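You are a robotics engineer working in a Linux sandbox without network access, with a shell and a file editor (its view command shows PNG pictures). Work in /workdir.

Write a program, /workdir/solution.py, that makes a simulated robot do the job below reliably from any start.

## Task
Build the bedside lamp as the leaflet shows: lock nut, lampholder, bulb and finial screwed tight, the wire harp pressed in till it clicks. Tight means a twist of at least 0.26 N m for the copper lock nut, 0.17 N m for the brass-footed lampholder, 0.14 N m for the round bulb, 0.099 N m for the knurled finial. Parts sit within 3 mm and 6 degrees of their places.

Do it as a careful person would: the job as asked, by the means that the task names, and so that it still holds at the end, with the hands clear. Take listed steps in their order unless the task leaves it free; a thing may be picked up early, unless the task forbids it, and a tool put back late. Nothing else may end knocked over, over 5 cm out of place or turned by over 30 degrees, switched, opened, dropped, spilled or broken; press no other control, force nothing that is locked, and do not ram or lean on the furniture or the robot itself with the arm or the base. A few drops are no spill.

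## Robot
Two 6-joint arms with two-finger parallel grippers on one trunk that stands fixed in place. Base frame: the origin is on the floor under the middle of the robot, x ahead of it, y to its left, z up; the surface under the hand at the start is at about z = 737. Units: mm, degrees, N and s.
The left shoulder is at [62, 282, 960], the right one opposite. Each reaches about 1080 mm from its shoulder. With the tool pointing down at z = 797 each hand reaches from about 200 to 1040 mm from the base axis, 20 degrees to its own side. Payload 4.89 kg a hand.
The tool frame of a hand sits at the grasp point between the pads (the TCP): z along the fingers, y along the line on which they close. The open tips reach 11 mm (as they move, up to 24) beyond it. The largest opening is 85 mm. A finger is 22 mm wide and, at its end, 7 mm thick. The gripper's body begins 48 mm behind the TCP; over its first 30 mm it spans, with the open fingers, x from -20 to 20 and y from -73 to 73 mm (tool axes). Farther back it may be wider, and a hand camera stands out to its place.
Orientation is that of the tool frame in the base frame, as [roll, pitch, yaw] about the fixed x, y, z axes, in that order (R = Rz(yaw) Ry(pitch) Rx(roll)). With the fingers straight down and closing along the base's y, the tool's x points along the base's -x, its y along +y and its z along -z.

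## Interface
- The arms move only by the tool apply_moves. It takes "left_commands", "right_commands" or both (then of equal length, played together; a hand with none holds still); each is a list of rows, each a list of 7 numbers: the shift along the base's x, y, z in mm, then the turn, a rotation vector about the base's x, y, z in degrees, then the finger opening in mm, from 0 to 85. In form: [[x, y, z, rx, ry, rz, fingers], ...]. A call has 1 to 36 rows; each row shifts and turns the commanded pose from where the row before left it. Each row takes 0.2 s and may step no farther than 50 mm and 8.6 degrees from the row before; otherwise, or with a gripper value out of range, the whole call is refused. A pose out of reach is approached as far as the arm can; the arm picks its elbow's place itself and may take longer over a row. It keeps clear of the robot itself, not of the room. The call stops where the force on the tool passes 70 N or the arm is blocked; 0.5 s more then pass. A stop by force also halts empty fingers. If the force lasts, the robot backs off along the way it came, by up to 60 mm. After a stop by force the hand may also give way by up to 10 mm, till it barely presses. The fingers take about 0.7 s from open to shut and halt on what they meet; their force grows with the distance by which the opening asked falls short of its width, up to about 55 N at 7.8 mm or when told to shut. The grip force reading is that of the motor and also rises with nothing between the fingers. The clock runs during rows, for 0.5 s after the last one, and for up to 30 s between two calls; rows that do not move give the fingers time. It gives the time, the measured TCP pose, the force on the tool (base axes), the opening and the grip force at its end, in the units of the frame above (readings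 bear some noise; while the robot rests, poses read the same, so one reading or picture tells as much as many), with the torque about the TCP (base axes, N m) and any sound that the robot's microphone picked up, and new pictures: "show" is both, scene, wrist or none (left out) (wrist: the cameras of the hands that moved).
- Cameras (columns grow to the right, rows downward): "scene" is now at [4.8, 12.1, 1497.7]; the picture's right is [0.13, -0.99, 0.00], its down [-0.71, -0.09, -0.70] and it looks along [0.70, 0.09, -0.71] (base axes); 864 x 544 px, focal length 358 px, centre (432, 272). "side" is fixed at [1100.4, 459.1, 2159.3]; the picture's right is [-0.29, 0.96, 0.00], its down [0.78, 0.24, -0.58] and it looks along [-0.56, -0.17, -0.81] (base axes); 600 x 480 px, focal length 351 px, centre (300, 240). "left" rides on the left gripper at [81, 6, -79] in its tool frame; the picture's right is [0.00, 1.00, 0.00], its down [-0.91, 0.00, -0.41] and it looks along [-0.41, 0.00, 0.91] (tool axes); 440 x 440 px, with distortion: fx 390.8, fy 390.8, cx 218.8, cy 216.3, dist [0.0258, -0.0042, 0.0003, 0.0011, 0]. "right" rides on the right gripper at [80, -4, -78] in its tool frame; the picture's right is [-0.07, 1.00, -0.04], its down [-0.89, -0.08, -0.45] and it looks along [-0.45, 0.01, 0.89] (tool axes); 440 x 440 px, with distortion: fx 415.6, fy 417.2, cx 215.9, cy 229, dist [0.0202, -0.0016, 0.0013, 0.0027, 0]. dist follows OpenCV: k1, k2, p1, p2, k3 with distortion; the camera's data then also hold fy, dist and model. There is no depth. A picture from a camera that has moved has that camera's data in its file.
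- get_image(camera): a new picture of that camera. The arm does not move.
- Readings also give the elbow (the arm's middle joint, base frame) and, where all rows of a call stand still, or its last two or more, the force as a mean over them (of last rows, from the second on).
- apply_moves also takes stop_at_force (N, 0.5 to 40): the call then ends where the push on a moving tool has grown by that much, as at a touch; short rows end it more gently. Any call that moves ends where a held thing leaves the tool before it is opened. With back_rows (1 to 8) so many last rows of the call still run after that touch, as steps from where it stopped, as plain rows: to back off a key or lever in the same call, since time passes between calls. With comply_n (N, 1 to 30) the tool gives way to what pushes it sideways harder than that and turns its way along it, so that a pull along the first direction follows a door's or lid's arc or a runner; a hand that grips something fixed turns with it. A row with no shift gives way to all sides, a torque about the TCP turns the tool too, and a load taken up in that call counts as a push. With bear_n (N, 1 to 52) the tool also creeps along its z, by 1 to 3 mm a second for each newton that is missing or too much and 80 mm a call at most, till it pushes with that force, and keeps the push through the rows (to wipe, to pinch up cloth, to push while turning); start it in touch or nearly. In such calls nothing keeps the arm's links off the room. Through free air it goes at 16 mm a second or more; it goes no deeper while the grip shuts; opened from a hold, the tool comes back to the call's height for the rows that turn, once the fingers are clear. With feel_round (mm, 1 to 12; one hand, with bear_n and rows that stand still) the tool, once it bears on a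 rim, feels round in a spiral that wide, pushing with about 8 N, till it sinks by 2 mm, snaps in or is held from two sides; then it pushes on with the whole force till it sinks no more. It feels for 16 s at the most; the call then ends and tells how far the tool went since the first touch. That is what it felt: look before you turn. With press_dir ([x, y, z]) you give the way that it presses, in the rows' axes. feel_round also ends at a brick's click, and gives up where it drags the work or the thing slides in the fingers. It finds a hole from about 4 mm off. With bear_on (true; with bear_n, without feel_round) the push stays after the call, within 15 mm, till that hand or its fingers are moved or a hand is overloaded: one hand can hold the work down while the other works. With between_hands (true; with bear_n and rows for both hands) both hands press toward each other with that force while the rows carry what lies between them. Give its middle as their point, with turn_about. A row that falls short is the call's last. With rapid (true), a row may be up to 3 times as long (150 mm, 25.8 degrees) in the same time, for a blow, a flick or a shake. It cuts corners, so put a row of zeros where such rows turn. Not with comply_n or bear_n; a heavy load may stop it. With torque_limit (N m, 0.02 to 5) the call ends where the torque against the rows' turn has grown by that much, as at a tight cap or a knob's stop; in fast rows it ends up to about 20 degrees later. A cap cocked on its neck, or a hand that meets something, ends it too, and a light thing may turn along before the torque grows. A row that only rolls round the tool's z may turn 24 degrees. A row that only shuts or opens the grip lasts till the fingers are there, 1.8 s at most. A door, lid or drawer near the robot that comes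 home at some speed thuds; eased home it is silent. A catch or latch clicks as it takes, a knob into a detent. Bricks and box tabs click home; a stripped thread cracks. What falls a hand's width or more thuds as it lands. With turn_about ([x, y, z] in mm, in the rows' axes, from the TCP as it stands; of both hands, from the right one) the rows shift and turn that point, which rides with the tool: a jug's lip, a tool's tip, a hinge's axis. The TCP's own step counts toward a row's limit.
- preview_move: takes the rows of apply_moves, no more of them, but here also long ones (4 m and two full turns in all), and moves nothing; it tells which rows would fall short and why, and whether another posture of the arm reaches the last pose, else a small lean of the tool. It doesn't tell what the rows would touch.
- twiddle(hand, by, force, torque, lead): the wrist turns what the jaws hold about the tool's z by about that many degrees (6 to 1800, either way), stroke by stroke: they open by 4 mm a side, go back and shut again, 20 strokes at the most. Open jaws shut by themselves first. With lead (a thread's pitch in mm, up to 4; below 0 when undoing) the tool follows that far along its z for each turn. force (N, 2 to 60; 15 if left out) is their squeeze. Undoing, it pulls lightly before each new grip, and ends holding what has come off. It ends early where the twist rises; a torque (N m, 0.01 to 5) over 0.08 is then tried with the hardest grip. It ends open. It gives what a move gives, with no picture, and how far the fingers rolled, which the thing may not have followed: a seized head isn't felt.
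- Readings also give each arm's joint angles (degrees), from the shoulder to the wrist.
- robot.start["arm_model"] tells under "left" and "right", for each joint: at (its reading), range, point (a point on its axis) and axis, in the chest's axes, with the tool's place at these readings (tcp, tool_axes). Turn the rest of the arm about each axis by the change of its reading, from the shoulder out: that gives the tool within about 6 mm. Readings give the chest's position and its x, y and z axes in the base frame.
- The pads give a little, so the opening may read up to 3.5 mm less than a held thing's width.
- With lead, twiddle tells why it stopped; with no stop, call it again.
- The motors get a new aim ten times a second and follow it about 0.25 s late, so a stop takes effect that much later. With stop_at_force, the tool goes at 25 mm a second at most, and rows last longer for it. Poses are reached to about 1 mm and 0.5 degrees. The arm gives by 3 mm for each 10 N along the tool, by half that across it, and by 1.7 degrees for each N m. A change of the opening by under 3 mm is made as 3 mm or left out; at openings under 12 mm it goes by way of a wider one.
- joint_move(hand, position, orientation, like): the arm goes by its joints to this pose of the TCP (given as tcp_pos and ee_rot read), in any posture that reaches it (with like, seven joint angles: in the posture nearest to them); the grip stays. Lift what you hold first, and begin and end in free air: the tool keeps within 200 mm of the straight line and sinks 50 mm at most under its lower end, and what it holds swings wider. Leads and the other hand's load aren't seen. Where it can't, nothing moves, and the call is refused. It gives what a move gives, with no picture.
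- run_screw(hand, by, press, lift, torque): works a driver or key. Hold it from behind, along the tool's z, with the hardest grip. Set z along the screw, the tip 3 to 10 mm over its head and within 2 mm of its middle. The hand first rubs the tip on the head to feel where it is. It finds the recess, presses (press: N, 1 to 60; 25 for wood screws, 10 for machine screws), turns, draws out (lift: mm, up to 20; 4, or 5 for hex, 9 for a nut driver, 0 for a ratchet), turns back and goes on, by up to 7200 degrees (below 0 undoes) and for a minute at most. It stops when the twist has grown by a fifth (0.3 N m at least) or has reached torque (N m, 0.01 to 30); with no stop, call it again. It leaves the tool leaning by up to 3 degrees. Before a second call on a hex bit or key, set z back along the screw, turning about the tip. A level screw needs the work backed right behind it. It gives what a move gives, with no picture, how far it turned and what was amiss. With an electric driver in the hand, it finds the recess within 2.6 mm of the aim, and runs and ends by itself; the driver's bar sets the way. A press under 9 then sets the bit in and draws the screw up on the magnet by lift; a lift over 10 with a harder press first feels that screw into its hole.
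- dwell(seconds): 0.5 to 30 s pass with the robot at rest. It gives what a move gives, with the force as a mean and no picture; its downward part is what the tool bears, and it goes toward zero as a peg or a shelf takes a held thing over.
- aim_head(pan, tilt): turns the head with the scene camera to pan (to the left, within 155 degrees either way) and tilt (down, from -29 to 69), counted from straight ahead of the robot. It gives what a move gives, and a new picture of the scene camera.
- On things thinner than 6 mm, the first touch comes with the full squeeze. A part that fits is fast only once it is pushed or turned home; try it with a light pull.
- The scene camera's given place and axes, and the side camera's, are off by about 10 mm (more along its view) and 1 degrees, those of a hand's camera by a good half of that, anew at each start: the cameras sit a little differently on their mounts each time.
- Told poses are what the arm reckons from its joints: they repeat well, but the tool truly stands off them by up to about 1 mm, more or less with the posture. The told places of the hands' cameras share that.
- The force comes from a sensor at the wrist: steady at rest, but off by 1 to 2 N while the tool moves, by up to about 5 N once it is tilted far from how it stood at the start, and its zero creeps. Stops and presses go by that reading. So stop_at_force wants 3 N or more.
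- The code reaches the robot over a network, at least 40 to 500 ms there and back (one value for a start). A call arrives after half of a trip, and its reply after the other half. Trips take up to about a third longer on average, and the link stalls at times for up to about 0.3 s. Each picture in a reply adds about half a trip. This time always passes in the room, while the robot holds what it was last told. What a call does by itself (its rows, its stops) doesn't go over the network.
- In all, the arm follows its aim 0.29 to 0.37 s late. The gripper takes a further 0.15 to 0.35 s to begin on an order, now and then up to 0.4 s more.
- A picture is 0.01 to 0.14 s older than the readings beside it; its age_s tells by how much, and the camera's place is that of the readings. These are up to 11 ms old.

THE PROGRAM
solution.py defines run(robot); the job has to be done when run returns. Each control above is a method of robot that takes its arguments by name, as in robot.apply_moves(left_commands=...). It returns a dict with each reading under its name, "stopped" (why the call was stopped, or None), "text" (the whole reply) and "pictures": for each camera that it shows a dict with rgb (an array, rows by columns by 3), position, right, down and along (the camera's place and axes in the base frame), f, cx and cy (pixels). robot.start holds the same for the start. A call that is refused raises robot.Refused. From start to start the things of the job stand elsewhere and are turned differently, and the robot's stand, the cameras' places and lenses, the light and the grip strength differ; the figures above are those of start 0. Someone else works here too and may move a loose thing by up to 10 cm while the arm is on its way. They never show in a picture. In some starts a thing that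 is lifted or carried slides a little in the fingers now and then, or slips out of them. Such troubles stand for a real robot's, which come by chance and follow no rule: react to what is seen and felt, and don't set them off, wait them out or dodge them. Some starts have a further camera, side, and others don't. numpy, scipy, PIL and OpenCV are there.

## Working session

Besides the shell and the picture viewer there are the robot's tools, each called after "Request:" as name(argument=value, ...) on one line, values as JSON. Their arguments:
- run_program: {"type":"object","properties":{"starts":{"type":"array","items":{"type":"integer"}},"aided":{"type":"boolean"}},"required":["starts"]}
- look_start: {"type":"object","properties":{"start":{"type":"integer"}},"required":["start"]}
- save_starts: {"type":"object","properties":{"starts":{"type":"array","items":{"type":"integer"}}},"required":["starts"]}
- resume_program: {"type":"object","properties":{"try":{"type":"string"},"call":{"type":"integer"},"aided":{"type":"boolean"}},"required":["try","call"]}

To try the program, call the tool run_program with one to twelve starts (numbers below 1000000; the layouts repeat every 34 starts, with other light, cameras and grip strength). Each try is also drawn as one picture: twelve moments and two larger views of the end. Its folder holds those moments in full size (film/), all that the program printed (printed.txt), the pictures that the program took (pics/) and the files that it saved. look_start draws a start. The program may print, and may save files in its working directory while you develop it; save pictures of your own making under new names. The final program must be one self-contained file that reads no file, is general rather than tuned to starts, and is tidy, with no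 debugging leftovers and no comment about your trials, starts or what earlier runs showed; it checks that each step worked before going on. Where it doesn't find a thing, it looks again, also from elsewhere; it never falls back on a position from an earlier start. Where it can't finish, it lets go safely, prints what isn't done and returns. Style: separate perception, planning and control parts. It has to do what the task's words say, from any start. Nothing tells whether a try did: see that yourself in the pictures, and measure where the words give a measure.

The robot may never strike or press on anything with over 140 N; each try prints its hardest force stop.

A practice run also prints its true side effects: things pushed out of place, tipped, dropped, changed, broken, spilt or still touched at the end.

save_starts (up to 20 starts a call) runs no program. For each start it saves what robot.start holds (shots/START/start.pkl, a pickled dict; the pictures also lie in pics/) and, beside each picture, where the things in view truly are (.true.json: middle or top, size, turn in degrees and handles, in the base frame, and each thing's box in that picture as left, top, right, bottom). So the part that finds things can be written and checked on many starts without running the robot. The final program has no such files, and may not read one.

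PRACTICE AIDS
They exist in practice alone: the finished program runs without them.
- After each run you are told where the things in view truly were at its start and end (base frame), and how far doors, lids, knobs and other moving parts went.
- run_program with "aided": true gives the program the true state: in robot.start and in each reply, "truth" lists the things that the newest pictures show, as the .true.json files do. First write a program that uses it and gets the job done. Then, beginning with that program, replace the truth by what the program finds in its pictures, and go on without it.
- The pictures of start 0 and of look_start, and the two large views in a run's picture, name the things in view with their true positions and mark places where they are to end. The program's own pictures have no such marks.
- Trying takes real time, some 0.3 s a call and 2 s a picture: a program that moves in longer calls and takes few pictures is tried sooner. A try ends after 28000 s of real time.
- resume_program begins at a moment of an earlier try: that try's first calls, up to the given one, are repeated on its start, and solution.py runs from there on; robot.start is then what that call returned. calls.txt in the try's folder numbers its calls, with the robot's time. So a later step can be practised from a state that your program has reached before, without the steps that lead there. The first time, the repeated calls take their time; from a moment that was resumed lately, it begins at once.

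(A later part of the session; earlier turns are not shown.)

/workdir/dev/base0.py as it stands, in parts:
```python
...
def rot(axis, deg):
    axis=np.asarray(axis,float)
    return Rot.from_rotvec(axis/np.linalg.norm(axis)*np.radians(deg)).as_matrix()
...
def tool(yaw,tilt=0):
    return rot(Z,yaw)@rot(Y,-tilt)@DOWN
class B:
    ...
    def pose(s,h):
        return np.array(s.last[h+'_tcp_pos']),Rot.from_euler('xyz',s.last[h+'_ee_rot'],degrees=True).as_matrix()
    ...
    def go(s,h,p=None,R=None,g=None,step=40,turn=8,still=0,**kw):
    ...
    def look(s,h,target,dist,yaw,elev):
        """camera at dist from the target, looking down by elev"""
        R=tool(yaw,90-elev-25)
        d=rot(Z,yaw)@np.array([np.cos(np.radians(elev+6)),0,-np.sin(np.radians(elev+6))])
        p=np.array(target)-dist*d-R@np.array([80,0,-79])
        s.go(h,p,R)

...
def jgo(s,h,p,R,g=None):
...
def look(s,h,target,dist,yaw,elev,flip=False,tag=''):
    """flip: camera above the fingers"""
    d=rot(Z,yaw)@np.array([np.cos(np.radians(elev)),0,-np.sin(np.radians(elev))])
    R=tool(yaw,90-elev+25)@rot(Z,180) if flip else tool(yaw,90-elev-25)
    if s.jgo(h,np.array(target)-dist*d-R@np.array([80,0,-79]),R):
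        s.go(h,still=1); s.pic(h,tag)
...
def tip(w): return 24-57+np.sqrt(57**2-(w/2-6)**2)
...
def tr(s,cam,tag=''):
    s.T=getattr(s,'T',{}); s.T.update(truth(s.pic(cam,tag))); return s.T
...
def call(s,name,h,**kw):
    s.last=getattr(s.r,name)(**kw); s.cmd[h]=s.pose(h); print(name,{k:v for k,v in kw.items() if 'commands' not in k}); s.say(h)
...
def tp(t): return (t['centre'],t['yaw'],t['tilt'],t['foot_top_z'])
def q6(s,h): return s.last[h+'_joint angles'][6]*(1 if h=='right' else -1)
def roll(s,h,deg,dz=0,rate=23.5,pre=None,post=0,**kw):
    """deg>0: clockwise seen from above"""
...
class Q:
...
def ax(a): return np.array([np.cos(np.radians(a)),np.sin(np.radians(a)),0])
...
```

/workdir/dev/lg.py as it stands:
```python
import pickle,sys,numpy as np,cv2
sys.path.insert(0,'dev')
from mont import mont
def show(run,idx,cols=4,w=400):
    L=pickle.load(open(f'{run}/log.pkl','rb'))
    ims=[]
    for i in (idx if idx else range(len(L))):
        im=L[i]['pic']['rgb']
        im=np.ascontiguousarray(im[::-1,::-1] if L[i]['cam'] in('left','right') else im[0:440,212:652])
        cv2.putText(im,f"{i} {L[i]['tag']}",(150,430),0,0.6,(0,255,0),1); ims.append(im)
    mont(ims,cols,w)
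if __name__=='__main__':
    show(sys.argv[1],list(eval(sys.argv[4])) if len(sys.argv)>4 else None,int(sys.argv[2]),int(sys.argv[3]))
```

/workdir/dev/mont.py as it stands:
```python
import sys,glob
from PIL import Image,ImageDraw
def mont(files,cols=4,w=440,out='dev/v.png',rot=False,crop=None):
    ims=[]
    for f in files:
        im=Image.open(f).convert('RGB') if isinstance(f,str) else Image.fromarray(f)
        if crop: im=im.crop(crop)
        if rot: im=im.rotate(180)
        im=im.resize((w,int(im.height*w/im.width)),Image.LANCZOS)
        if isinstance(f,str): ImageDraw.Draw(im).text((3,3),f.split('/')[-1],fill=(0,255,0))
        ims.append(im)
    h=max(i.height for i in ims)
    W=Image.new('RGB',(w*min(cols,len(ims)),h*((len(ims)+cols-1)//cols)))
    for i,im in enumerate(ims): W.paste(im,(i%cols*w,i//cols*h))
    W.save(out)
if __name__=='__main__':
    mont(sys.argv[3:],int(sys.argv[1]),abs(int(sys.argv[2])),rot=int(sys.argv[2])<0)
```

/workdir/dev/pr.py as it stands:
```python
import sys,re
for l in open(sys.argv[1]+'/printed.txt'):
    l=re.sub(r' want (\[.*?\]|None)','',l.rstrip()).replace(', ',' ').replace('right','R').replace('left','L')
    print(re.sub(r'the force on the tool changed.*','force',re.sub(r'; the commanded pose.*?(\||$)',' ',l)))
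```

```bash
cd /workdir; sed -i "s/    print(l)/    print(re.sub(r'the force on the tool changed.*','force',re.sub(r'; the commanded pose.*?(\\\\||\$)',' ',l)))/" dev/pr.py; python3 dev/pr.py runs/009_start0 | grep -v '^q6 -16' | grep -v '^t .*w [0-9.]* 0\.[0-9]$' | cut -c1-170 | head -62; tail -1 runs/009_start0/calls.txt; python3 - <<'E'
import sys;sys.path.insert(0,'dev')
from lg import *
L=pickle.load(open('runs/009_start0/log.pkl','rb'))
show('runs/009_start0',[i for i,l in enumerate(L) if l['tag']],4,400)
E
```

```text
t 407.1 R at [687.9 -233.3 767.6] [-179.8 20.0 137.1] F [-1.7 0.6 1.1] T [-0.07 -0.21 0.06] w 31.6 54.5
t 409.2 R at [687.7 -233.6 1017.9] [-179.7 19.9 137.1] F [-1.0 0.2 0.0] T [-0.03 -0.14 0.02] w 31.6 54.8
t 413.3 R at [713.1 -82.0 1021.8] [179.9 -70.0 60.1] F [-1.1 3.4 -2.7] T [0.07 -0.2 -0.37] w 31.6 55.0
t 414.6 R at [763.2 18.1 986.6] [179.7 -70.0 60.3] F [-1.7 3.3 -2.2] T [0.01 -0.2 -0.41] w 31.6 54.8
t 415.7 R at [763.1 18.0 967.1] [179.7 -70.0 60.3] F [-1.7 3.4 -1.9] T [-0.03 -0.17 -0.42] w 31.6 54.7
([771.0 31.0 959.0] -121.0 0 [938.0 981.0])
t 416.6 R at [762.1 16.7 963.6] [179.7 -70.0 60.3] F [-1.6 2.8 -2.3] T [0.03 -0.2 -0.37] w 31.6 54.7
t 418.5 R at [762.6 16.1 959.1] [-179.9 -70.0 59.9] F [-1.9 3.0 -1.9] T [0.05 -0.13 -0.49] w 31.6 54.8
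   >> stopped in row 7 (R hand): force
bottom 930.4300401403221
([770.0 29.0 951.0] -121.0 0 [929.0 973.0])
([770.0 29.0 951.0] -121.0 0 [929.0 973.0])
q6 165.1 t 442.5 L at [770.9 29.5 973.6] [179.8 -0.1 -4.3] F [-1.0 -0.3 0.6] T [0.04 -0.15 0.02] w 31.6 20.0
([770.0 29.0 950.0] -91.0 0 [929.0 972.0]) ([770.0 29.0 912.0] -12.0 0 [903.0 920.0]) ([770.0 29.0 835.0] 86.0 0 [737.0 932.0]) 3607.4145936965942
q6 164.9 t 451.8 L at [770.9 29.7 972.9] [179.9 0.0 -4.2] F [0.0 -0.8 0.6] T [0.16 0.01 0.01] w 31.6 20.7
q6 165.3 t 461.9 L at [770.7 29.7 972.1] [179.8 -0.1 -4.5] F [0.4 -0.7 0.9] T [0.11 0.07 0.01] w 31.6 16.5
([770.0 29.0 948.0] -31.0 0 [927.0 970.0]) ([770.0 29.0 912.0] -12.0 0 [903.0 920.0]) ([770.0 29.0 835.0] 86.0 0 [737.0 932.0]) 3667.5534756183624
q6 164.7 t 472.8 L at [771.0 29.7 971.4] [-180.0 -0.2 -4.0] F [-0.2 -1.1 2.0] T [0.21 -0.06 0.03] w 31.6 15.9
q6 165.1 t 482.6 L at [770.9 29.6 970.0] [179.7 -0.1 -4.3] F [-0.3 0.1 0.8] T [0.01 0.01 0.02] w 31.6 16.5
([770.0 29.0 946.0] 29.0 0 [925.0 968.0]) ([770.0 29.0 912.0] -12.0 0 [903.0 920.0]) ([770.0 29.0 835.0] 86.0 0 [737.0 932.0]) 3726.6838462352753
q6 -110.3 t 488.9 L at [770.7 29.7 969.8] [179.7 0.2 -89.0] F [0.3 0.8 0.6] T [0.02 0.04 -0.03] w 31.6 17.6
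   >> stopped in row 6 (L hand): the torque grew by the amount asked 
([770.0 30.0 946.0] -24.0 0 [925.0 968.0]) ([770.0 30.0 912.0] -24.0 0 [903.0 920.0]) ([770.0 30.0 835.0] 74.0 0 [737.0 932.0]) 3737.6213669776917
t 490.3 L at [770.7 29.7 969.8] [179.7 0.2 -86.0] F [0.0 -1.1 0.0] T [0.16 -0.01 -0.01] w 31.6 31.3
q6 -109.1 t 491.4 L at [770.7 29.7 969.8] [179.7 0.2 -90.1] F [-0.5 -1.3 0.3] T [0.18 -0.06 0.06] w 31.6 30.9
q6 -105.4 t 492.5 L at [770.7 29.7 969.8] [179.7 0.2 -93.9] F [0.2 -1.1 0.7] T [0.13 0.04 0.1] w 31.6 31.6
q6 -101.4 t 493.6 L at [770.7 29.7 969.8] [179.7 0.2 -97.9] F [-0.5 -0.9 1.0] T [0.1 -0.07 0.13] w 31.6 31.6
q6 -97.5 t 494.6 L at [770.7 29.7 969.7] [179.7 0.2 -101.8] F [-0.2 -0.3 0.9] T [0.02 0.0 0.15] w 31.6 31.3
q6 -93.5 t 495.7 L at [770.7 29.7 969.7] [179.7 0.3 -105.9] F [-0.7 -0.5 0.8] T [0.05 -0.1 0.13] w 31.6 31.0
q6 -89.5 t 496.8 L at [770.7 29.7 969.7] [179.7 0.3 -109.9] F [-1.2 -1.3 0.2] T [0.16 -0.17 0.15] w 31.6 30.7
q6 -86.3 t 497.9 L at [770.6 29.8 969.7] [179.7 0.3 -113.1] F [-1.1 -1.4 0.8] T [0.24 -0.1 0.57] w 31.6 31.1
([770.0 30.0 946.0] -49.0 0 [925.0 968.0]) ([770.0 30.0 912.0] -26.0 0 [903.0 920.0]) ([770.0 30.0 835.0] 71.0 0 [737.0 932.0])
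t 514.1 R at [797.4 -123.5 771.3] [-179.8 9.8 83.0] F [-1.2 -0.1 -0.1] T [-0.01 -0.17 0.05] w 44.3 16.0
t 516.2 R at [797.3 -123.4 1020.5] [-179.9 9.8 83.0] F [-0.8 0.2 -0.8] T [-0.04 -0.11 0.02] w 44.3 15.2
t 519.3 R at [714.0 -77.7 1083.2] [179.7 -60.3 60.1] F [-1.5 3.3 -2.4] T [-0.01 -0.23 -0.37] w 44.3 16.2
t 520.6 R at [764.9 22.3 1047.2] [-180.0 -60.1 60.1] F [-1.0 2.8 -1.4] T [-0.1 -0.13 -0.3] w 44.3 16.2
t 521.7 R at [764.7 22.1 1027.8] [-180.0 -60.3 60.0] F [-1.7 3.2 -1.3] T [-0.14 -0.17 -0.36] w 44.3 16.2
([771.0 31.0 1008.0] -134.0 3 [970.0 1046.0])
t 522.7 R at [763.8 20.8 1028.5] [-180.0 -60.2 60.0] F [-1.2 3.4 -1.9] T [-0.09 -0.18 -0.35] w 44.3 16.6
t 526.8 R at [764.2 20.9 1013.5] [-178.8 -60.3 58.8] F [1.8 2.5 -1.5] T [0.12 0.08 -0.29] w 44.3 15.7
   >> stopped in row 18 (R hand): force
bottom 955.797058982529
([770.0 30.0 994.0] -134.0 0 [957.0 1030.0])
([770.0 30.0 993.0] -135.0 0 [957.0 1030.0])
q6 165.0 t 548.3 L at [770.5 29.9 1014.1] [179.8 -0.1 -4.2] F [-0.1 -0.4 1.2] T [0.09 -0.02 0.0] w 45.0 16.0
([770.0 29.0 991.0] -105.0 0 [955.0 1027.0]) ([770.0 30.0 912.0] -26.0 0 [903.0 920.0]) ([770.0 30.0 835.0] 71.0 0 [737.0 932.0]) 3839.902428627014
q6 165.2 t 558.1 L at [770.5 29.8 1012.2] [179.8 -0.1 -4.4] F [-0.7 -1.5 0.4] T [0.25 -0.04 -0.01] w 45.0 16.0
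q6 164.7 t 569.0 L at [770.4 29.7 1010.7] [179.8 -0.1 -3.9] F [-0.5 -0.9 0.7] T [0.15 -0.09 0.03] w 45.0 16.2
   >> stopped in row 16 (L hand): the torque grew by the amount asked 
([770.0 29.0 985.0] -44.0 0 [949.0 1022.0]) ([770.0 30.0 912.0] -26.0 0 [903.0 920.0]) ([770.0 30.0 835.0] 71.0 0 [737.0 932.0]) 3896.652501106262
t 569.9 L at [770.4 29.7 1010.7] [179.8 -0.1 -3.9] F [-0.3 -0.8 0.6] T [0.14 -0.03 0.02] w 45.0 16.2
q6 168.3 t 571.0 L at [770.4 29.8 1010.7] [179.8 -0.1 -7.5] F [0.2 -0.9 1.2] T [0.14 0.02 0.1] w 45.0 15.7
q6 172.4 t 572.1 L at [770.4 29.8 1010.6] [179.8 -0.1 -11.6] F [-0.5 -0.7 0.9] T [0.1 -0.06 0.12] w 45.0 15.8
q6 175.2 t 573.2 L at [770.5 28.9 1010.6] [-179.9 -0.1 -14.5] F [2.2 2.5 0.8] T [0.03 0.03 0.11] w 45.0 16.5
q6 175.3 t 574.1 L at [770.5 28.8 1010.6] [-179.9 -0.1 -14.7] F [2.3 2.4 0.4] T [-0.03 -0.02 0.06] w 45.0 16.0
   >> L hand out of reach approached as far as the arm can: row 1 (row 1: joint 6 at its end (1 is at the shoulder); short by 2.0 mm and 5.0 degrees)
q6 175.4 t 575.0 L at [770.5 28.7 1010.6] [-179.9 -0.1 -14.7] F [2.7 2.3 0.5] T [-0.02 0.03 0.02] w 45.0 16.5
   >> L hand out of reach approached as far as the arm can: row 1 (row 1: joint 6 at its end (1 is at the shoulder); short by 1.0 mm and 4.0 degrees)
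q6 175.3 t 575.9 L at [770.3 28.1 1010.8] [-179.7 -0.1 -14.8] F [2.3 2.4 0.9] T [0.17 -0.1 -0.01] w 45.0 16.3
   >> L hand out of reach approached as far as the arm can: row 1 (row 1: joint 6 at its end (1 is at the shoulder); short by 1.0 mm and 4.0 degrees)
q6 175.2 t 576.8 L at [770.3 27.2 1010.8] [-179.6 -0.1 -14.8] F [0.9 3.3 1.4] T [0.06 -0.09 -0.01] w 45.0 16.4
   >> L hand out of reach approached as far as the arm can: row 1 (row 1: joint 6 at its end (1 is at the shoulder); short by 1.0 mm and 4.0 degrees)
315 587.3 s apply_moves
```

View /workdir/dev/v.png

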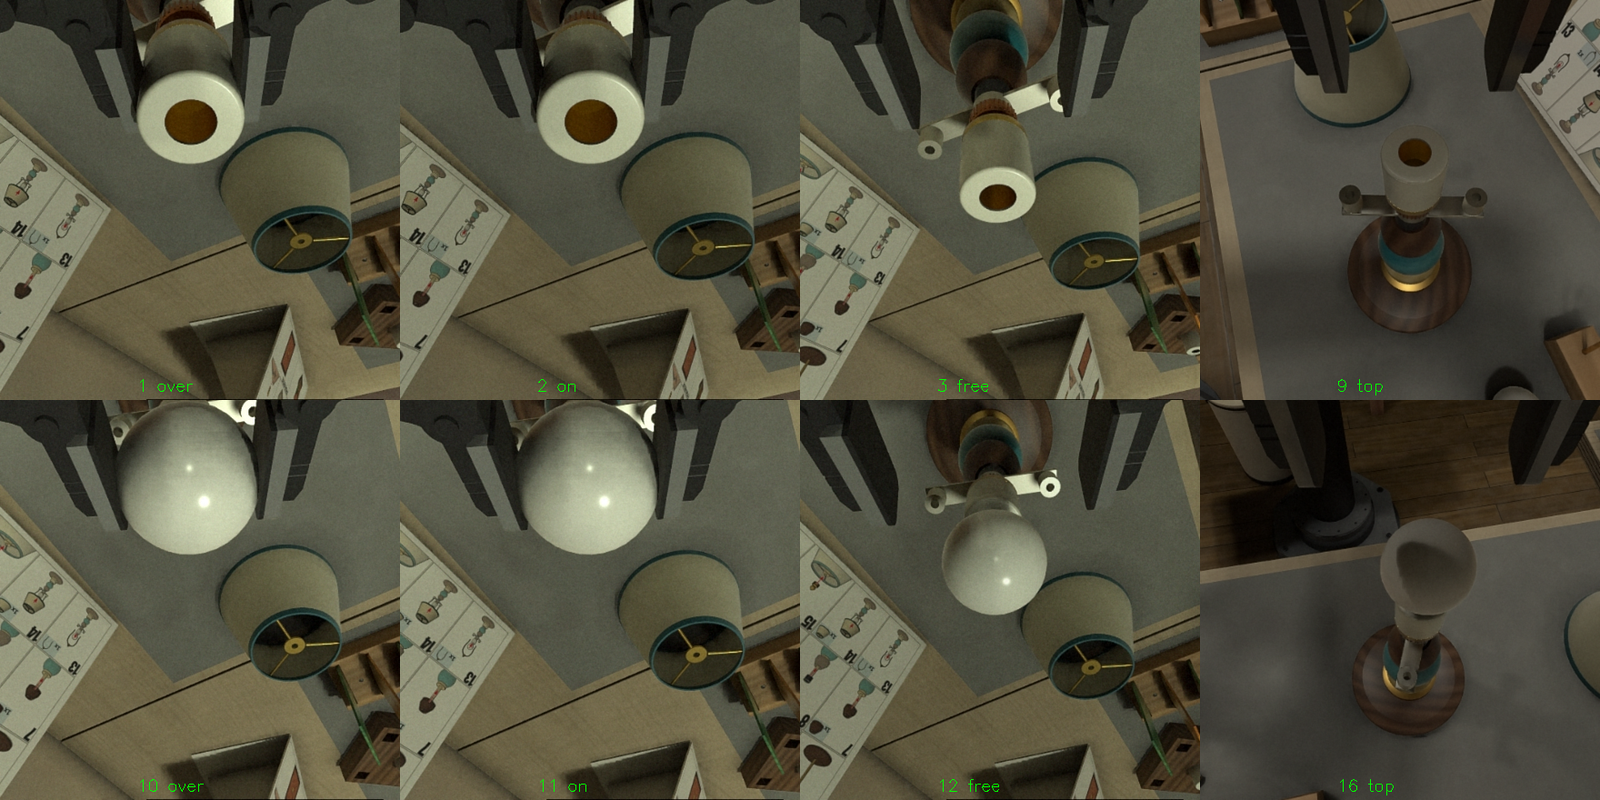

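```bash
cd /workdir; grep -n ' 558\.' runs/009_start0/calls.txt
cat dev/base0.py > solution.py; cat >> solution.py <<'E'
def run(robot):
    b=B(Q(robot)); t0=time.time(); b.T={}; T=b.T; z0=737.3
    b.grip={'left':42,'right':62}
    home={'left':[550,480,1080],'right':[550,-350,1080]}
    b.tr('scene'); rod=np.array([770.3,29.7]); h='left'; n='round bulb'
    b.roll(h,-165-q6(b,h),pre=52); b.roll(h,200,dz=1.5,pre=42); b.roll(h,-200,pre=52)
    b.roll(h,200,dz=1.5,pre=42,rate=8,torque_limit=.05)
    for i in range(14):
        b.roll(h,2,rate=2)
        if b.last[h+'_wrist_torque'][2]>.2: break
    b.tr(h); print(tp(T[n]),tp(T['round lamp foot']))
    b.roll(h,-30,rate=8)
    b.call('twiddle',h,hand=h,by=90,force=15,torque=0.18,lead=2.8); b.tr(h); print(tp(T[n]),tp(T['round lamp foot']))
    b.go(h,g=60); b.go(h,[*rod,1080]); b.jgo(h,home[h],tool(0))
    print('== harp'); h='right'; n='wire harp'
    R=tool(85,25); loc=np.array([0,0,tip(18)-2]); c=np.array([872,-143,z0+127]); p=c-R@loc
    b.jgo(h,p+[0,0,60],R,40); b.tr(h,'harp'); b.go(h,p,step=10); b.go(h,g=0); b.tr(h); print(tp(T[n]))
    b.go(h,p+[0,0,40],step=4,stop_at_force=15); b.tr(h,'lift'); print(tp(T[n]))
    b.go(h,p+[-100,0,150]); sy=T['harp saddle']['yaw']
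    R=tool(sy,25); off=-R@loc+[0,0,123]
    b.jgo(h,np.r_[rod+[-40,-120],960]+off,R); b.go(h,np.r_[rod-90*ax(sy+90),1035]+off); b.go(h,np.r_[rod,1035]+off); b.tr(h,'high'); print(tp(T[n]))
    b.go(h,np.r_[rod,924]+off,step=10); b.tr(h,'over'); print(tp(T[n]),tp(T['harp saddle']))
    b.look('left',[*rod,930],220,sy-90+30,35,tag='front')
    off[:2]-=2*(np.array(T[n]['centre'][:2])-rod); b.go(h,np.r_[rod,923]+off)
    b.go(h,np.r_[rod,900]+off,step=1,stop_at_force=4); print('bottom',b.pose(h)[0][2]-off[2]); b.tr('left','on'); print(tp(T[n]))
    if T[n]['foot_top_z'][0]>918: return
    for i in range(12):
        b.go(h,b.cmd[h][0]-[0,0,1.5])
        if b.last[h+'_contact_force'][2]>40: break
    b.go(h,b.pose(h)[0]); b.go(h,g=40); b.go(h,b.cmd[h][0]+[0,0,40]); b.tr('left','in'); print(tp(T[n])); b.tr(h,'in')
    b.jgo(h,home[h],tool(0)); top=T[n]['foot_top_z'][1]; rod=np.array(T[n]['centre'][:2])
    print('== shade'); h='left'; n='linen shade'
    b.jgo(h,[700,300,1000],tool(0),24)
    R=tool(29,20); loc=np.array([0,0,tip(3)-5]); c=np.array([811,295,z0+96]); off=27*ax(29)-R@loc; p=c+off
    b.jgo(h,p+[0,0,60],R); b.go(h,p+[0,0,15],step=10); b.go(h,p,step=3,stop_at_force=5); b.go(h,g=0); b.tr(h,'shade'); print(tp(T[n]))
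    b.go(h,p+[0,0,40],step=8); b.tr(h,'lift'); print(tp(T[n]))
    if T[n]['foot_top_z'][0]<750: return
    b.go(h,[700,300,1175]); R=tool(sy+0,20); off=27*ax(sy)-R@loc
    b.go(h,np.r_[rod,top+110]+off,R,step=20,turn=4); b.tr(h,'high'); print(tp(T[n]))
    b.go(h,np.r_[rod,top+7]+off,step=10); b.tr(h,'over'); print(tp(T[n]))
    off[:2]-=np.array(T[n]['centre'][:2])-rod; b.go(h,np.r_[rod,top+5]+off)
    b.go(h,np.r_[rod,top-15]+off,step=1,stop_at_force=4); print('hub',b.pose(h)[0][2]-off[2]); b.tr(h,'on'); print(tp(T[n]))
    b.go(h,g=20); b.go(h,b.cmd[h][0]+[0,0,50]); b.tr(h,'free'); print(tp(T[n])); b.jgo(h,[550,480,1120],tool(0))
    print('== finial'); h='right'; n='knurled finial'
    R=tool(-90,32); loc=np.array([-6,0,tip(17)-6]); p=np.array([810,-224.5,z0+8.5])-R@loc
    b.jgo(h,p+[0,0,200],R,32); b.go(h,p+[0,0,12],step=20); b.go(h,p,step=2,stop_at_force=6); b.go(h,g=0)
    b.go(h,p+[-60,0,330]); R2=tool(50,68)@rot(Z,180); off=Z*5-R2@loc
    b.jgo(h,np.r_[rod+[-70,-130],top+40]+off,R2); b.go(h,np.r_[rod,top+25]+off); b.go(h,np.r_[rod,top+5]+off,step=10); b.tr(h,'over'); print(tp(T[n]))
    off[:2]-=np.array(T[n]['centre'][:2])-rod; off[2]-=T[n]['foot_top_z'][0]-top-5
    b.go(h,np.r_[rod,top+3]+off)
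    b.go(h,np.r_[rod,top-10]+off,step=1,stop_at_force=4); print('bottom',b.pose(h)[0][2]-off[2]); b.tr(h); print(tp(T[n]))
    b.go(h,g=32); b.go(h,b.cmd[h][0]-50*R2[:,2]); b.tr(h,'free'); print(tp(T[n]))
    b.jgo(h,[600,-200,1120],b.cmd[h][1]); b.jgo(h,home[h],tool(0))
    h='left'; zb=T[n]['foot_top_z'][0]
    if zb<1020: return
    b.jgo(h,[*rod,zb+60],tool(0),32); b.go(h,[*rod,zb+tip(17)+3])
    for i in range(9):
        b.roll(h,-165-q6(b,h),pre=24); b.roll(h,300,dz=.8,pre=14,rate=12,torque_limit=.04); st=b.last['stopped']; b.tr(h); print(tp(T[n]),tp(T['linen shade']))
        if st: break
    for i in range(16):
        b.roll(h,2,rate=2)
        if b.last[h+'_wrist_torque'][2]>.13: break
    b.go(h,g=30); b.go(h,b.cmd[h][0]+[0,0,40]); b.tr(h,'end'); b.jgo(h,[550,480,1120],tool(0)); b.tr('scene','end')
E
```

```text
292:292 558.1 s apply_moves
```

Request:
resume_program(try="009_start0", call=292, aided=true)

```text
start 0: the program crashed; ended at 616 s after 35 calls; force stops 0; side effects: cl harp is still touched; picture: runs/010_start0/film.png
truly, at the start (base frame, mm): round lamp foot middle [778.0, 100.0, 835.0], turned 86.0 degrees; brass foot cup middle [619.0, -221.0, 743.0], turned 57.0 degrees; maple barrel middle [641.0, 57.0, 752.0], turned -99.0 degrees; brass ring middle [747.0, -101.0, 741.0], turned 122.0 degrees; glazed ball middle [655.0, 266.0, 760.0], turned -64.0 degrees; brass ring middle [660.0, 127.0, 741.0], turned 11.0 degrees; walnut cone middle [665.0, -36.0, 751.0], turned -102.0 degrees; black neck sleeve middle [649.0, 356.0, 744.0], turned -26.0 degrees; harp saddle middle [776.0, -280.0, 746.0], turned -11.0 degrees; linen shade middle [811.0, 295.0, 787.0], turned 29.0 degrees; copper lock nut middle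 [905.0, 64.0, 742.0], turned 171.0 degrees; brass-footed lampholder middle [694.0, -239.0, 753.0], turned 137.0 degrees; round bulb middle [796.0, -139.0, 755.0], turned -131.0 degrees; wire harp middle [872.0, -143.0, 811.0], turned -95.0 degrees; knurled finial middle [810.0, -216.0, 745.0], turned 173.0 degrees; lantern pane middle [666.0, 487.0, 801.0], turned -95.0 degrees
truly, at the end (base frame, mm): round lamp foot middle [770.0, 29.0, 835.0], turned 71.0 degrees; brass foot cup middle [771.0, 30.0, 766.0], turned 41.0 degrees; maple barrel middle [771.0, 30.0, 787.0], turned -115.0 degrees; glazed ball middle [771.0, 29.0, 832.0], turned -79.0 degrees; walnut cone middle [770.0, 30.0, 876.0], turned -118.0 degrees; black neck sleeve middle [770.0, 30.0, 896.0], turned -42.0 degrees; harp saddle middle [770.0, 29.0, 912.0], turned -26.0 degrees; linen shade middle [811.0, 295.0, 787.0], turned 29.0 degrees; copper lock nut middle [770.0, 29.0, 918.0], turned 67.0 degrees; brass-footed lampholder middle [770.0, 29.0, 946.0], turned -49.0 degrees; round bulb middle [770.0, 29.0, 986.0], turned -34.0 degrees; wire harp middle [730.0, -89.0, 1030.0], turned 154.0 degrees; knurled finial middle [810.0, -216.0, 745.0], turned 173.0 degrees; lantern pane middle [666.0, 487.0, 801.0], turned -95.0 degrees; lantern pane middle [714.0, 483.0, 801.0], turned -95.0 degrees; copper roof middle [537.0, 483.0, 771.0], turned -120.0 degrees
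70.0, 29.0, 835.0], 71.0, 0, [737.0, 932.0])
q6 -136.0 t 586.7 left want None at [770.4, 30.2, 1011.5] [180.0, -0.2, -63.2] F [0.7, -1.5, 0.9] T [0.21, 0.14, -0.03] w 45.6 16.1
twiddle {'hand': 'left', 'by': 90, 'force': 15, 'torque': 0.18, 'lead': 2.8}
t 594.7 left want None at [770.8, 29.9, 1010.8] [-179.9, -0.2, -153.2] F [0.6, -0.7, 0.5] T [0.09, 0.11, -0.01] w 65.1 0.1
   >> fingers rolled: 90.0 | strokes: 2
([770.0, 29.0, 986.0], -34.0, 0, [949.0, 1022.0]) ([770.0, 29.0, 835.0], 71.0, 0, [737.0, 932.0])
t 595.9 left want [ 770.8   29.9 1010.8] at [770.8, 29.9, 1010.8] [-179.9, -0.2, -153.2] F [0.5, -0.4, 0.2] T [0.06, 0.1, -0.01] w 60.1 0.2
t 597.0 left want [ 770.3   29.7 1080. ] at [770.0, 29.9, 1079.1] [-179.8, 0.0, -153.2] F [-0.1, -1.0, 0.6] T [0.14, -0.03, -0.02] w 60.1 0.1
t 600.3 left want [ 550.  480. 1080.] at [549.7, 480.1, 1079.2] [-179.7, 0.1, -179.9] F [-0.1, -0.8, 0.4] T [0.1, -0.02, -0.03] w 60.1 0.4
== harp
t 603.2 right want [ 871.2 -152.2  944.2] at [871.1, -151.4, 944.6] [179.9, 24.7, -94.8] F [-0.3, 2.5, -1.4] T [-0.25, -0.05, -0.03] w 40.0 0.1
t 605.2 right want [ 871.2 -152.2  884.2] at [871.4, -152.0, 884.0] [-180.0, 24.8, -94.8] F [-0.1, 2.1, -0.9] T [-0.21, -0.02, 0.0] w 40.0 0.1
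t 606.7 right want [ 871.2 -152.2  884.2] at [871.4, -152.0, 884.1] [-180.0, 24.8, -94.8] F [0.0, 2.1, -0.7] T [-0.22, 0.0, 0.0] w 18.3 55.0
([871.0, -143.0, 811.0], -95.0, 1, [741.0, 880.0])
t 609.4 right want [ 871.2 -152.2  924.2] at [871.3, -152.0, 924.3] [-180.0, 24.8, -94.8] F [-0.7, 2.0, -2.3] T [-0.15, -0.09, -0.08] w 18.3 55.3
([871.0, -143.0, 851.0], -95.0, 1, [782.0, 921.0])
t 611.0 right want [ 771.2 -152.2 1034.2] at [770.4, -152.3, 1034.0] [179.9, 24.8, -94.9] F [-0.1, 1.5, -1.7] T [-0.13, 0.0, -0.02] w 18.3 54.7
t 615.5 right want [ 722.   -86.2 1102.9] at [721.9, -86.2, 1103.2] [179.9, 24.8, 154.0] F [-1.8, 1.0, 0.5] T [-0.11, -0.19, -0.01] w 18.3 54.7
Traceback (most recent call last):
  File "solution.py", line 182, in run
    b.jgo(h,np.r_[rod+[-40,-120],960]+off,R); b.go(h,np.r_[rod-90*ax(sy+90),1035]+off); b.go(h,np.r_[rod,1035]+off); b.tr(h,'high'); print(tp(T[n]))
                                                           ~~~^~~~~~~~~~~~~
ValueError: operands could not be broadcast together with shapes (2,) (3,)
```

```bash
cd /workdir; python3 dev/pr.py runs/010_start0 | grep -v '^q6 -16' | grep -v '^t .*w [0-9.]* 0\.[0-9]$' | sed -E 's/\] \[[-0-9. ]*\] F/] F/; s/^(q6 [-0-9.]* )?t [0-9.]* /\1/' | cut -c1-150 | head -120; tail -1 runs/010_start0/calls.txt; python3 - <<'E'
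import sys;sys.path.insert(0,'dev')
from lg import *
L=pickle.load(open('runs/010_start0/log.pkl','rb'))
show('runs/010_start0',[i for i,l in enumerate(L) if l['tag']],5,340)
E
```

```text
q6 34.9 L at [770.6 29.4 1011.1] F [3.4 -1.3 0.4] T [0.17 -0.01 0.02] w 45.0 16.0
q6 -133.9 L at [770.3 30.1 1011.5] F [0.2 -1.1 1.7] T [0.12 0.02 -0.02] w 45.6 15.8
   >> stopped in row 6 (L hand): the torque grew by the amount asked 
q6 -132.0 L at [770.3 30.2 1011.5] F [-0.8 -1.2 0.3] T [0.17 -0.12 0.0] w 45.6 16.0
q6 -130.0 L at [770.4 30.2 1011.5] F [-1.1 -0.6 0.6] T [0.09 -0.16 0.02] w 45.6 15.6
q6 -127.9 L at [770.4 30.2 1011.4] F [-0.3 -1.0 0.0] T [0.14 -0.06 0.02] w 45.6 16.1
q6 -125.8 L at [770.4 30.2 1011.4] F [0.3 -2.0 1.2] T [0.28 0.04 0.01] w 45.6 16.4
q6 -124.2 L at [770.4 30.2 1011.4] F [-0.2 -0.8 0.7] T [0.11 -0.03 -0.01] w 45.6 15.6
q6 -122.2 L at [770.4 30.2 1011.4] F [-0.8 -1.3 0.1] T [0.18 -0.12 0.01] w 45.6 16.0
q6 -120.2 L at [770.4 30.2 1011.4] F [-0.5 -0.4 1.5] T [0.06 -0.06 0.01] w 45.6 16.0
q6 -118.0 L at [770.5 30.2 1011.4] F [-0.4 -0.2 0.5] T [0.04 -0.06 0.0] w 45.6 16.1
q6 -116.0 L at [770.5 30.2 1011.3] F [0.4 -1.2 0.8] T [0.17 0.05 0.0] w 45.6 16.4
q6 -114.0 L at [770.5 30.2 1011.3] F [-0.3 -1.5 1.6] T [0.22 -0.04 0.02] w 45.6 16.1
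q6 -112.0 L at [770.5 30.2 1011.3] F [-0.7 -0.8 1.7] T [0.11 -0.12 0.02] w 45.6 16.0
q6 -110.0 L at [770.5 30.2 1011.3] F [-0.6 -1.4 1.0] T [0.18 -0.11 0.0] w 45.6 15.9
q6 -107.9 L at [770.5 30.2 1011.3] F [-0.8 -1.2 0.6] T [0.17 -0.13 0.02] w 45.6 15.9
q6 -105.8 L at [770.6 30.2 1011.3] F [0.3 -1.5 0.4] T [0.21 0.05 0.0] w 45.6 15.9
([770.0 29.0 986.0] 25.0 0 [950.0 1022.0]) ([770.0 29.0 835.0] 71.0 0 [737.0 932.0])
q6 -136.0 L at [770.4 30.2 1011.5] F [0.7 -1.5 0.9] T [0.21 0.14 -0.03] w 45.6 16.1
twiddle {'hand': 'L' 'by': 90 'force': 15 'torque': 0.18 'lead': 2.8}
   >> fingers rolled: 90.0 | strokes: 2
([770.0 29.0 986.0] -34.0 0 [949.0 1022.0]) ([770.0 29.0 835.0] 71.0 0 [737.0 932.0])
== harp
R at [871.4 -152.0 884.1] F [0.0 2.1 -0.7] T [-0.22 0.0 0.0] w 18.3 55.0
([871.0 -143.0 811.0] -95.0 1 [741.0 880.0])
R at [871.3 -152.0 924.3] F [-0.7 2.0 -2.3] T [-0.15 -0.09 -0.08] w 18.3 55.3
([871.0 -143.0 851.0] -95.0 1 [782.0 921.0])
R at [770.4 -152.3 1034.0] F [-0.1 1.5 -1.7] T [-0.13 0.0 -0.02] w 18.3 54.7
R at [721.9 -86.2 1103.2] F [-1.8 1.0 0.5] T [-0.11 -0.19 -0.01] w 18.3 54.7
Traceback (most recent call last):
  File "solution.py" line 182 in run
    b.jgo(h,np.r_[rod+[-40,-120],960]+off,R); b.go(h,np.r_[rod-90*ax(sy+90),1035]+off); b.go(h,np.r_[rod,1035]+off); b.tr(h,'high'); print(tp(T[n]))
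                                                           ~~~^~~~~~~~~~~~~
ValueError: operands could not be broadcast together with shapes (2,) (3,)
327 615.5 s apply_moves
```

View /workdir/dev/v.png

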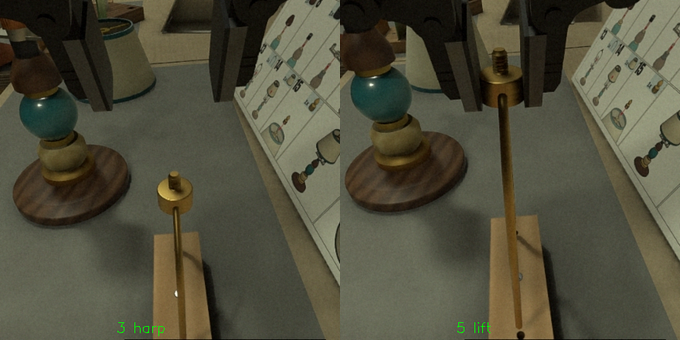

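```bash
cd /workdir; grep twiddle runs/010_start0/calls.txt; python3 - <<'E'
s=open('solution.py').read()
s=s.replace("rod-90*ax(sy+90),","rod-90*ax(sy+90)[:2],")
a=s.index("    b.roll(h,-165-q6(b,h),pre=52); b.roll(h,200,dz=1.5,pre=42)"); e=s.index("    b.go(h,g=60); b.go(h,[*rod,1080]); b.jgo(h,home[h],tool(0))\n    print('== harp')")
s=s[:a]+"""    b.go(h,g=42)
    for i in range(16):
        b.roll(h,3,rate=3)
        if b.last[h+'_wrist_torque'][2]>.2: break
    b.tr(h); print(tp(T[n]),tp(T['round lamp foot']))
    b.roll(h,-30,rate=8)
    b.call('twiddle',h,hand=h,by=90,force=15,torque=0.18,lead=2.8); b.tr(h); print(tp(T[n]),tp(T['round lamp foot']))
"""+s[e:]
s=s.replace("rate=12,torque_limit=.04","rate=12,torque_limit=.065")
open('solution.py','w').write(s)
E
cat > dev/rep.sh <<'E'
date; python3 dev/pr.py $1 | grep -v '^q6 -16' | grep -v '^t .*w [0-9.]* 0\.[0-9]$' | sed -E 's/\] \[[-0-9. ]*\] F/] F/; s/^(q6 [-0-9.]* )?t [0-9.]* /\1/; s/T \[[-0-9.]* [-0-9.]* /Tz [/; s/\.0([] ])/\1/g' | tr -d '[]()' | cut -c1-150 | head -${2:-120}; tail -1 $1/calls.txt; python3 - <<F
import sys;sys.path.insert(0,'dev')
from lg import *
L=pickle.load(open('$1/log.pkl','rb'))
show('$1',[i for i,l in enumerate(L) if l['tag']],5,340)
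F
E
```

```text
314 594.7 s twiddle
```

Request:
resume_program(try="010_start0", call=314, aided=true)

```text
start 0: the program ran to its end; ended at 655 s after 39 calls; force stops 0; side effects: cl harp is still touched; picture: runs/011_start0/film.png
truly, at the start (base frame, mm): round lamp foot middle [778.0, 100.0, 835.0], turned 86.0 degrees; brass foot cup middle [619.0, -221.0, 743.0], turned 57.0 degrees; maple barrel middle [641.0, 57.0, 752.0], turned -99.0 degrees; brass ring middle [747.0, -101.0, 741.0], turned 122.0 degrees; glazed ball middle [655.0, 266.0, 760.0], turned -64.0 degrees; brass ring middle [660.0, 127.0, 741.0], turned 11.0 degrees; walnut cone middle [665.0, -36.0, 751.0], turned -102.0 degrees; black neck sleeve middle [649.0, 356.0, 744.0], turned -26.0 degrees; harp saddle middle [776.0, -280.0, 746.0], turned -11.0 degrees; linen shade middle [811.0, 295.0, 787.0], turned 29.0 degrees; copper lock nut middle [905.0, 64.0, 742.0], turned 171.0 degrees; brass-footed lampholder middle [694.0, -239.0, 753.0], turned 137.0 degrees; round bulb middle [796.0, -139.0, 755.0], turned -131.0 degrees; wire harp middle [872.0, -143.0, 811.0], turned -95.0 degrees; knurled finial middle [810.0, -216.0, 745.0], turned 173.0 degrees; lantern pane middle [666.0, 487.0, 801.0], turned -95.0 degrees
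truly, at the end (base frame, mm): round lamp foot middle [770.0, 30.0, 835.0], turned 64.0 degrees; brass foot cup middle [771.0, 30.0, 766.0], turned 34.0 degrees; maple barrel middle [771.0, 30.0, 787.0], turned -122.0 degrees; glazed ball middle [770.0, 30.0, 832.0], turned -86.0 degrees; brass ring middle [771.0, 30.0, 805.0], turned -12.0 degrees; walnut cone middle [770.0, 30.0, 876.0], turned -125.0 degrees; black neck sleeve middle [770.0, 30.0, 896.0], turned -49.0 degrees; harp saddle middle [770.0, 30.0, 912.0], turned -33.0 degrees; linen shade middle [811.0, 295.0, 787.0], turned 29.0 degrees; copper lock nut middle [770.0, 30.0, 918.0], turned 60.0 degrees; brass-footed lampholder middle [770.0, 30.0, 946.0], turned -56.0 degrees; round bulb middle [770.0, 30.0, 985.0], turned -66.0 degrees; wire harp middle [772.0, 29.0, 989.0], turned 147.0 degrees; knurled finial middle [810.0, -216.0, 745.0], turned 173.0 degrees; leaflet middle [1089.0, 8.0, 861.0], turned -91.0 degrees; lantern pane middle [799.0, 475.0, 801.0], turned -95.0 degrees
.  480. 1080.] at [550.0, 479.4, 1079.7] [179.9, 0.0, -180.0] F [0.0, -0.5, 0.9] T [0.08, -0.03, -0.02] w 60.1 0.1
== harp
t 629.4 right want [ 871.2 -152.2  944.2] at [870.7, -152.0, 944.0] [180.0, 25.0, -94.9] F [-0.9, 2.2, -0.6] T [-0.25, -0.11, -0.05] w 40.0 0.0
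t 631.3 right want [ 871.2 -152.2  884.2] at [870.8, -152.0, 884.5] [180.0, 25.1, -95.0] F [-1.0, 2.2, -0.7] T [-0.25, -0.13, -0.05] w 40.0 0.0
t 632.8 right want [ 871.2 -152.2  884.2] at [870.7, -152.1, 884.7] [180.0, 25.1, -95.0] F [-0.8, 2.2, -0.6] T [-0.23, -0.1, -0.04] w 18.3 55.0
([871.0, -143.0, 811.0], -95.0, 1, [741.0, 880.0])
t 635.6 right want [ 871.2 -152.2  924.2] at [871.4, -152.5, 924.5] [180.0, 25.0, -94.9] F [-1.0, 1.8, -2.2] T [-0.14, -0.13, -0.09] w 18.3 54.4
([872.0, -143.0, 851.0], -95.0, 1, [781.0, 920.0])
t 637.2 right want [ 771.2 -152.2 1034.2] at [770.8, -152.7, 1033.5] [179.9, 25.0, -95.0] F [0.1, 1.5, -2.1] T [-0.09, 0.01, 0.0] w 18.3 54.5
t 641.9 right want [ 722.5  -85.3 1102.9] at [722.7, -85.4, 1102.8] [-179.9, 25.0, 147.0] F [-1.5, 0.3, 0.3] T [-0.02, -0.18, 0.03] w 18.3 55.1
t 643.2 right want [ 713.5  -40.7 1177.9] at [713.4, -41.2, 1178.1] [-179.8, 24.9, 147.1] F [-1.8, 0.6, -0.7] T [-0.12, -0.26, 0.01] w 18.3 55.2
t 644.5 right want [ 762.5   34.7 1177.9] at [762.0, 34.9, 1178.2] [-179.8, 25.0, 147.1] F [-2.1, 0.3, -0.1] T [-0.04, -0.27, 0.05] w 18.3 54.6
([770.0, 30.0, 1104.0], 147.0, 0, [1034.0, 1173.0])
t 647.6 right want [ 762.5   34.7 1066.9] at [762.1, 34.0, 1067.3] [-179.9, 25.0, 147.0] F [-1.0, 1.1, 0.3] T [-0.12, -0.11, -0.02] w 18.3 54.7
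([770.0, 29.0, 993.0], 147.0, 1, [924.0, 1063.0]) ([770.0, 30.0, 912.0], -33.0, 0, [903.0, 920.0])
t 650.8 left want [ 774.   101.  1027.8] at [775.3, 103.1, 1030.1] [-179.9, 31.2, 86.9] F [1.6, 7.9, 4.5] T [-0.79, 0.21, -0.08] w 60.1 0.1
t 651.9 left want [ 774.   101.  1027.8] at [775.0, 103.1, 1029.9] [180.0, 31.5, 86.9] F [1.1, 7.2, 4.9] T [-0.66, 0.18, -0.1] w 60.1 0.1
t 652.9 right want [ 763.1   36.1 1065.9] at [763.6, 32.5, 1064.5] [179.6, 24.6, 146.8] F [-3.5, -9.4, -3.7] T [0.3, -0.3, 0.08] w 18.3 54.6
t 654.6 right want [ 763.1   36.1 1042.9] at [763.9, 32.8, 1063.2] [179.5, 24.9, 146.7] F [-1.2, 0.5, 0.1] T [-0.2, -0.12, -0.02] w 18.3 54.0
   >> stopped in row 6 (right hand): the force on the tool changed by as much as was asked (hand on the other arm); the commanded pose now lies on the row's line, as far along as the tool got
bottom 920.3328289189953
([772.0, 29.0, 989.0], 147.0, 1, [920.0, 1059.0])
```

```bash
cd /workdir; sh dev/rep.sh runs/011_start0 140
```

```text
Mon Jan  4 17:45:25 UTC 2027
L at 770.8 30 1010.9 F 0.4 -0.7 0.6 Tz -0.02 w 45.6 16.0
q6 -43 L at 770.8 30 1010.9 F -0.6 -1.5 1.3 Tz 0.03 w 45.6 15.8
q6 -40.4 L at 770.8 29.9 1010.9 F -0.5 -1.3 1.2 Tz 0.04 w 45.6 15.8
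q6 -37.4 L at 770.8 29.9 1010.9 F -0.3 -1.2 1.7 Tz 0.06 w 45.6 15.6
q6 -34.2 L at 770.9 29.9 1010.9 F -0.6 -0.7 0.3 Tz 0.09 w 45.6 16.0
q6 -31.1 L at 770.9 29.9 1010.8 F -0.2 -0.7 0.6 Tz 0.12 w 45.6 16.4
q6 -28.5 L at 770.9 29.9 1010.8 F 0.1 -1 0.1 Tz 0.14 w 45.6 15.6
q6 -25.2 L at 770.9 29.8 1010.8 F -0.2 -0.4 0 Tz 0.15 w 45.6 16.0
q6 -22.5 L at 770.9 29.8 1010.8 F 0.2 -1.8 1 Tz 0.16 w 45.6 16.3
q6 -19.6 L at 770.9 29.8 1010.7 F 0.5 -0.8 0.4 Tz 0.16 w 45.6 16.1
q6 -17.1 L at 770.8 29.9 1010.7 F 0.1 -1.9 0.9 Tz 0.55 w 45.6 16.4
770 30 985 -63 0 949 1021 770 30 835 71 0 737 932
q6 -45.8 L at 770.8 30 1011 F -0.7 -0.4 0.3 Tz -0.04 w 45.6 16.1
twiddle {'hand': 'L' 'by': 90 'force': 15 'torque': 0.18 'lead': 2.8}
   >> fingers rolled: 18 | strokes: 2 | stopped: the twist at the wrist rose to the torque asked for
770 30 985 -66 0 949 1021 770 30 835 64 0 737 932
== harp
R at 870.7 -152.1 884.7 F -0.8 2.2 -0.6 Tz -0.04 w 18.3 55.0
871 -143 811 -95 1 741 880
R at 871.4 -152.5 924.5 F -1 1.8 -2.2 Tz -0.09 w 18.3 54.4
872 -143 851 -95 1 781 920
R at 770.8 -152.7 1033.5 F 0.1 1.5 -2.1 Tz 0 w 18.3 54.5
R at 722.7 -85.4 1102.8 F -1.5 0.3 0.3 Tz 0.03 w 18.3 55.1
R at 713.4 -41.2 1178.1 F -1.8 0.6 -0.7 Tz 0.01 w 18.3 55.2
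R at 762 34.9 1178.2 F -2.1 0.3 -0.1 Tz 0.05 w 18.3 54.6
770 30 1104 147 0 1034 1173
R at 762.1 34 1067.3 F -1 1.1 0.3 Tz -0.02 w 18.3 54.7
770 29 993 147 1 924 1063 770 30 912 -33 0 903 920
R at 763.6 32.5 1064.5 F -3.5 -9.4 -3.7 Tz 0.08 w 18.3 54.6
R at 763.9 32.8 1063.2 F -1.2 0.5 0.1 Tz -0.02 w 18.3 54.0
   >> stopped in row 6 R hand: force
bottom 920.3328289189953
772 29 989 147 1 920 1059
353 654.6 s get_image
```

View /workdir/dev/v.png

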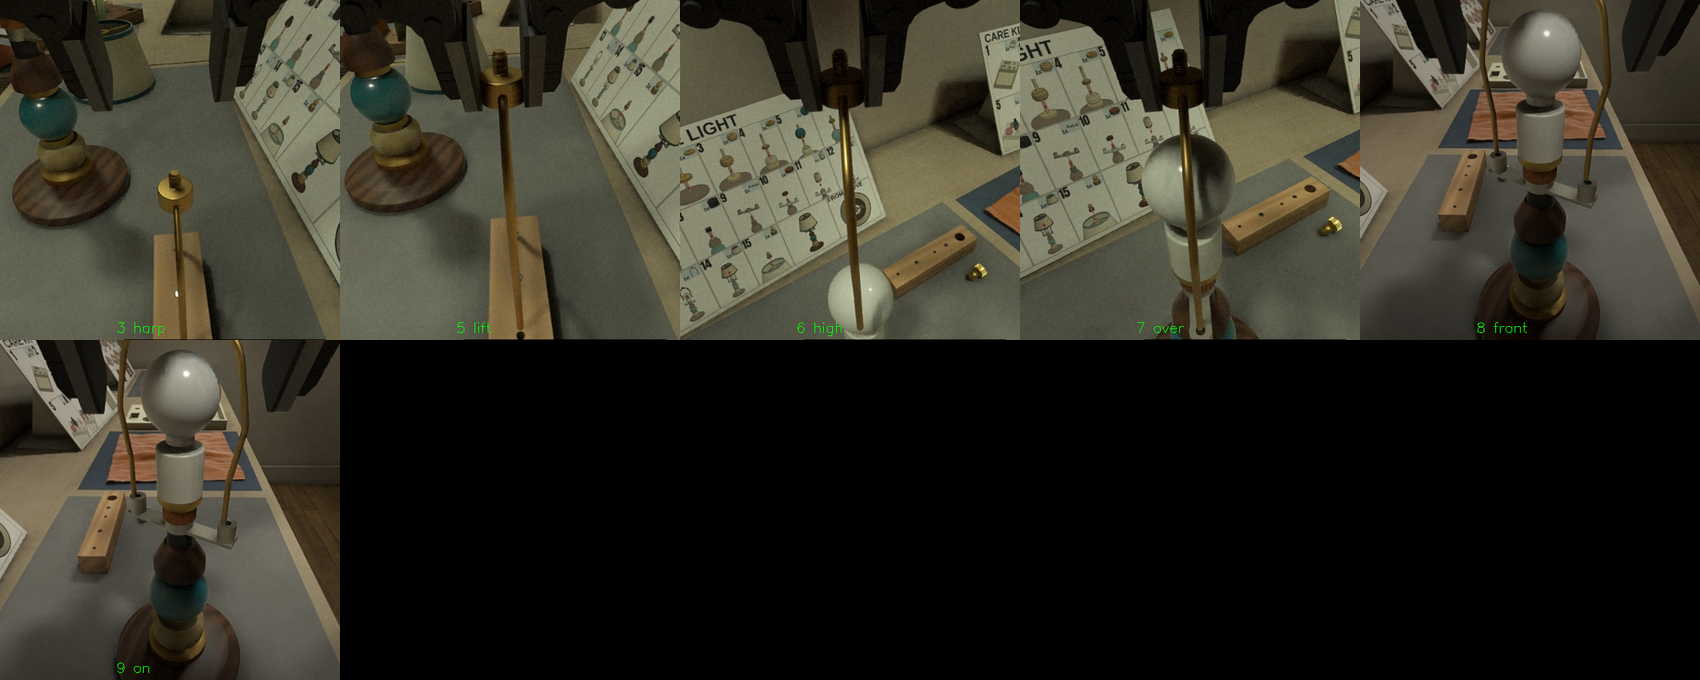

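```bash
cd /workdir; grep ' 647\.' runs/011_start0/calls.txt; python3 - <<'E'
s=open('solution.py').read()
a=s.index("    b.grip={'left':42,'right':62}"); e=s.index("    b.go(h,np.r_[rod,900]+off,step=1")
s=s[:a]+"""    b.grip={'left':60,'right':0}
    home={'left':[550,480,1080],'right':[550,-350,1080]}
    b.tr('scene'); rod=np.array([770.3,30.0]); h='right'; n='wire harp'; sy=-33
    R=tool(sy,25); loc=np.array([0,0,tip(18)-2]); off=-R@loc+[0,0,123]
    b.go(h,np.r_[rod,923]+off)
"""+s[e:]
s=s.replace("b.tr('left','on')","b.tr('right','on')").replace("b.tr('left','in')","b.tr('scene')")
open('solution.py','w').write(s)
E
```

```text
346 647.6 s apply_moves
347 647.7 s get_image
```

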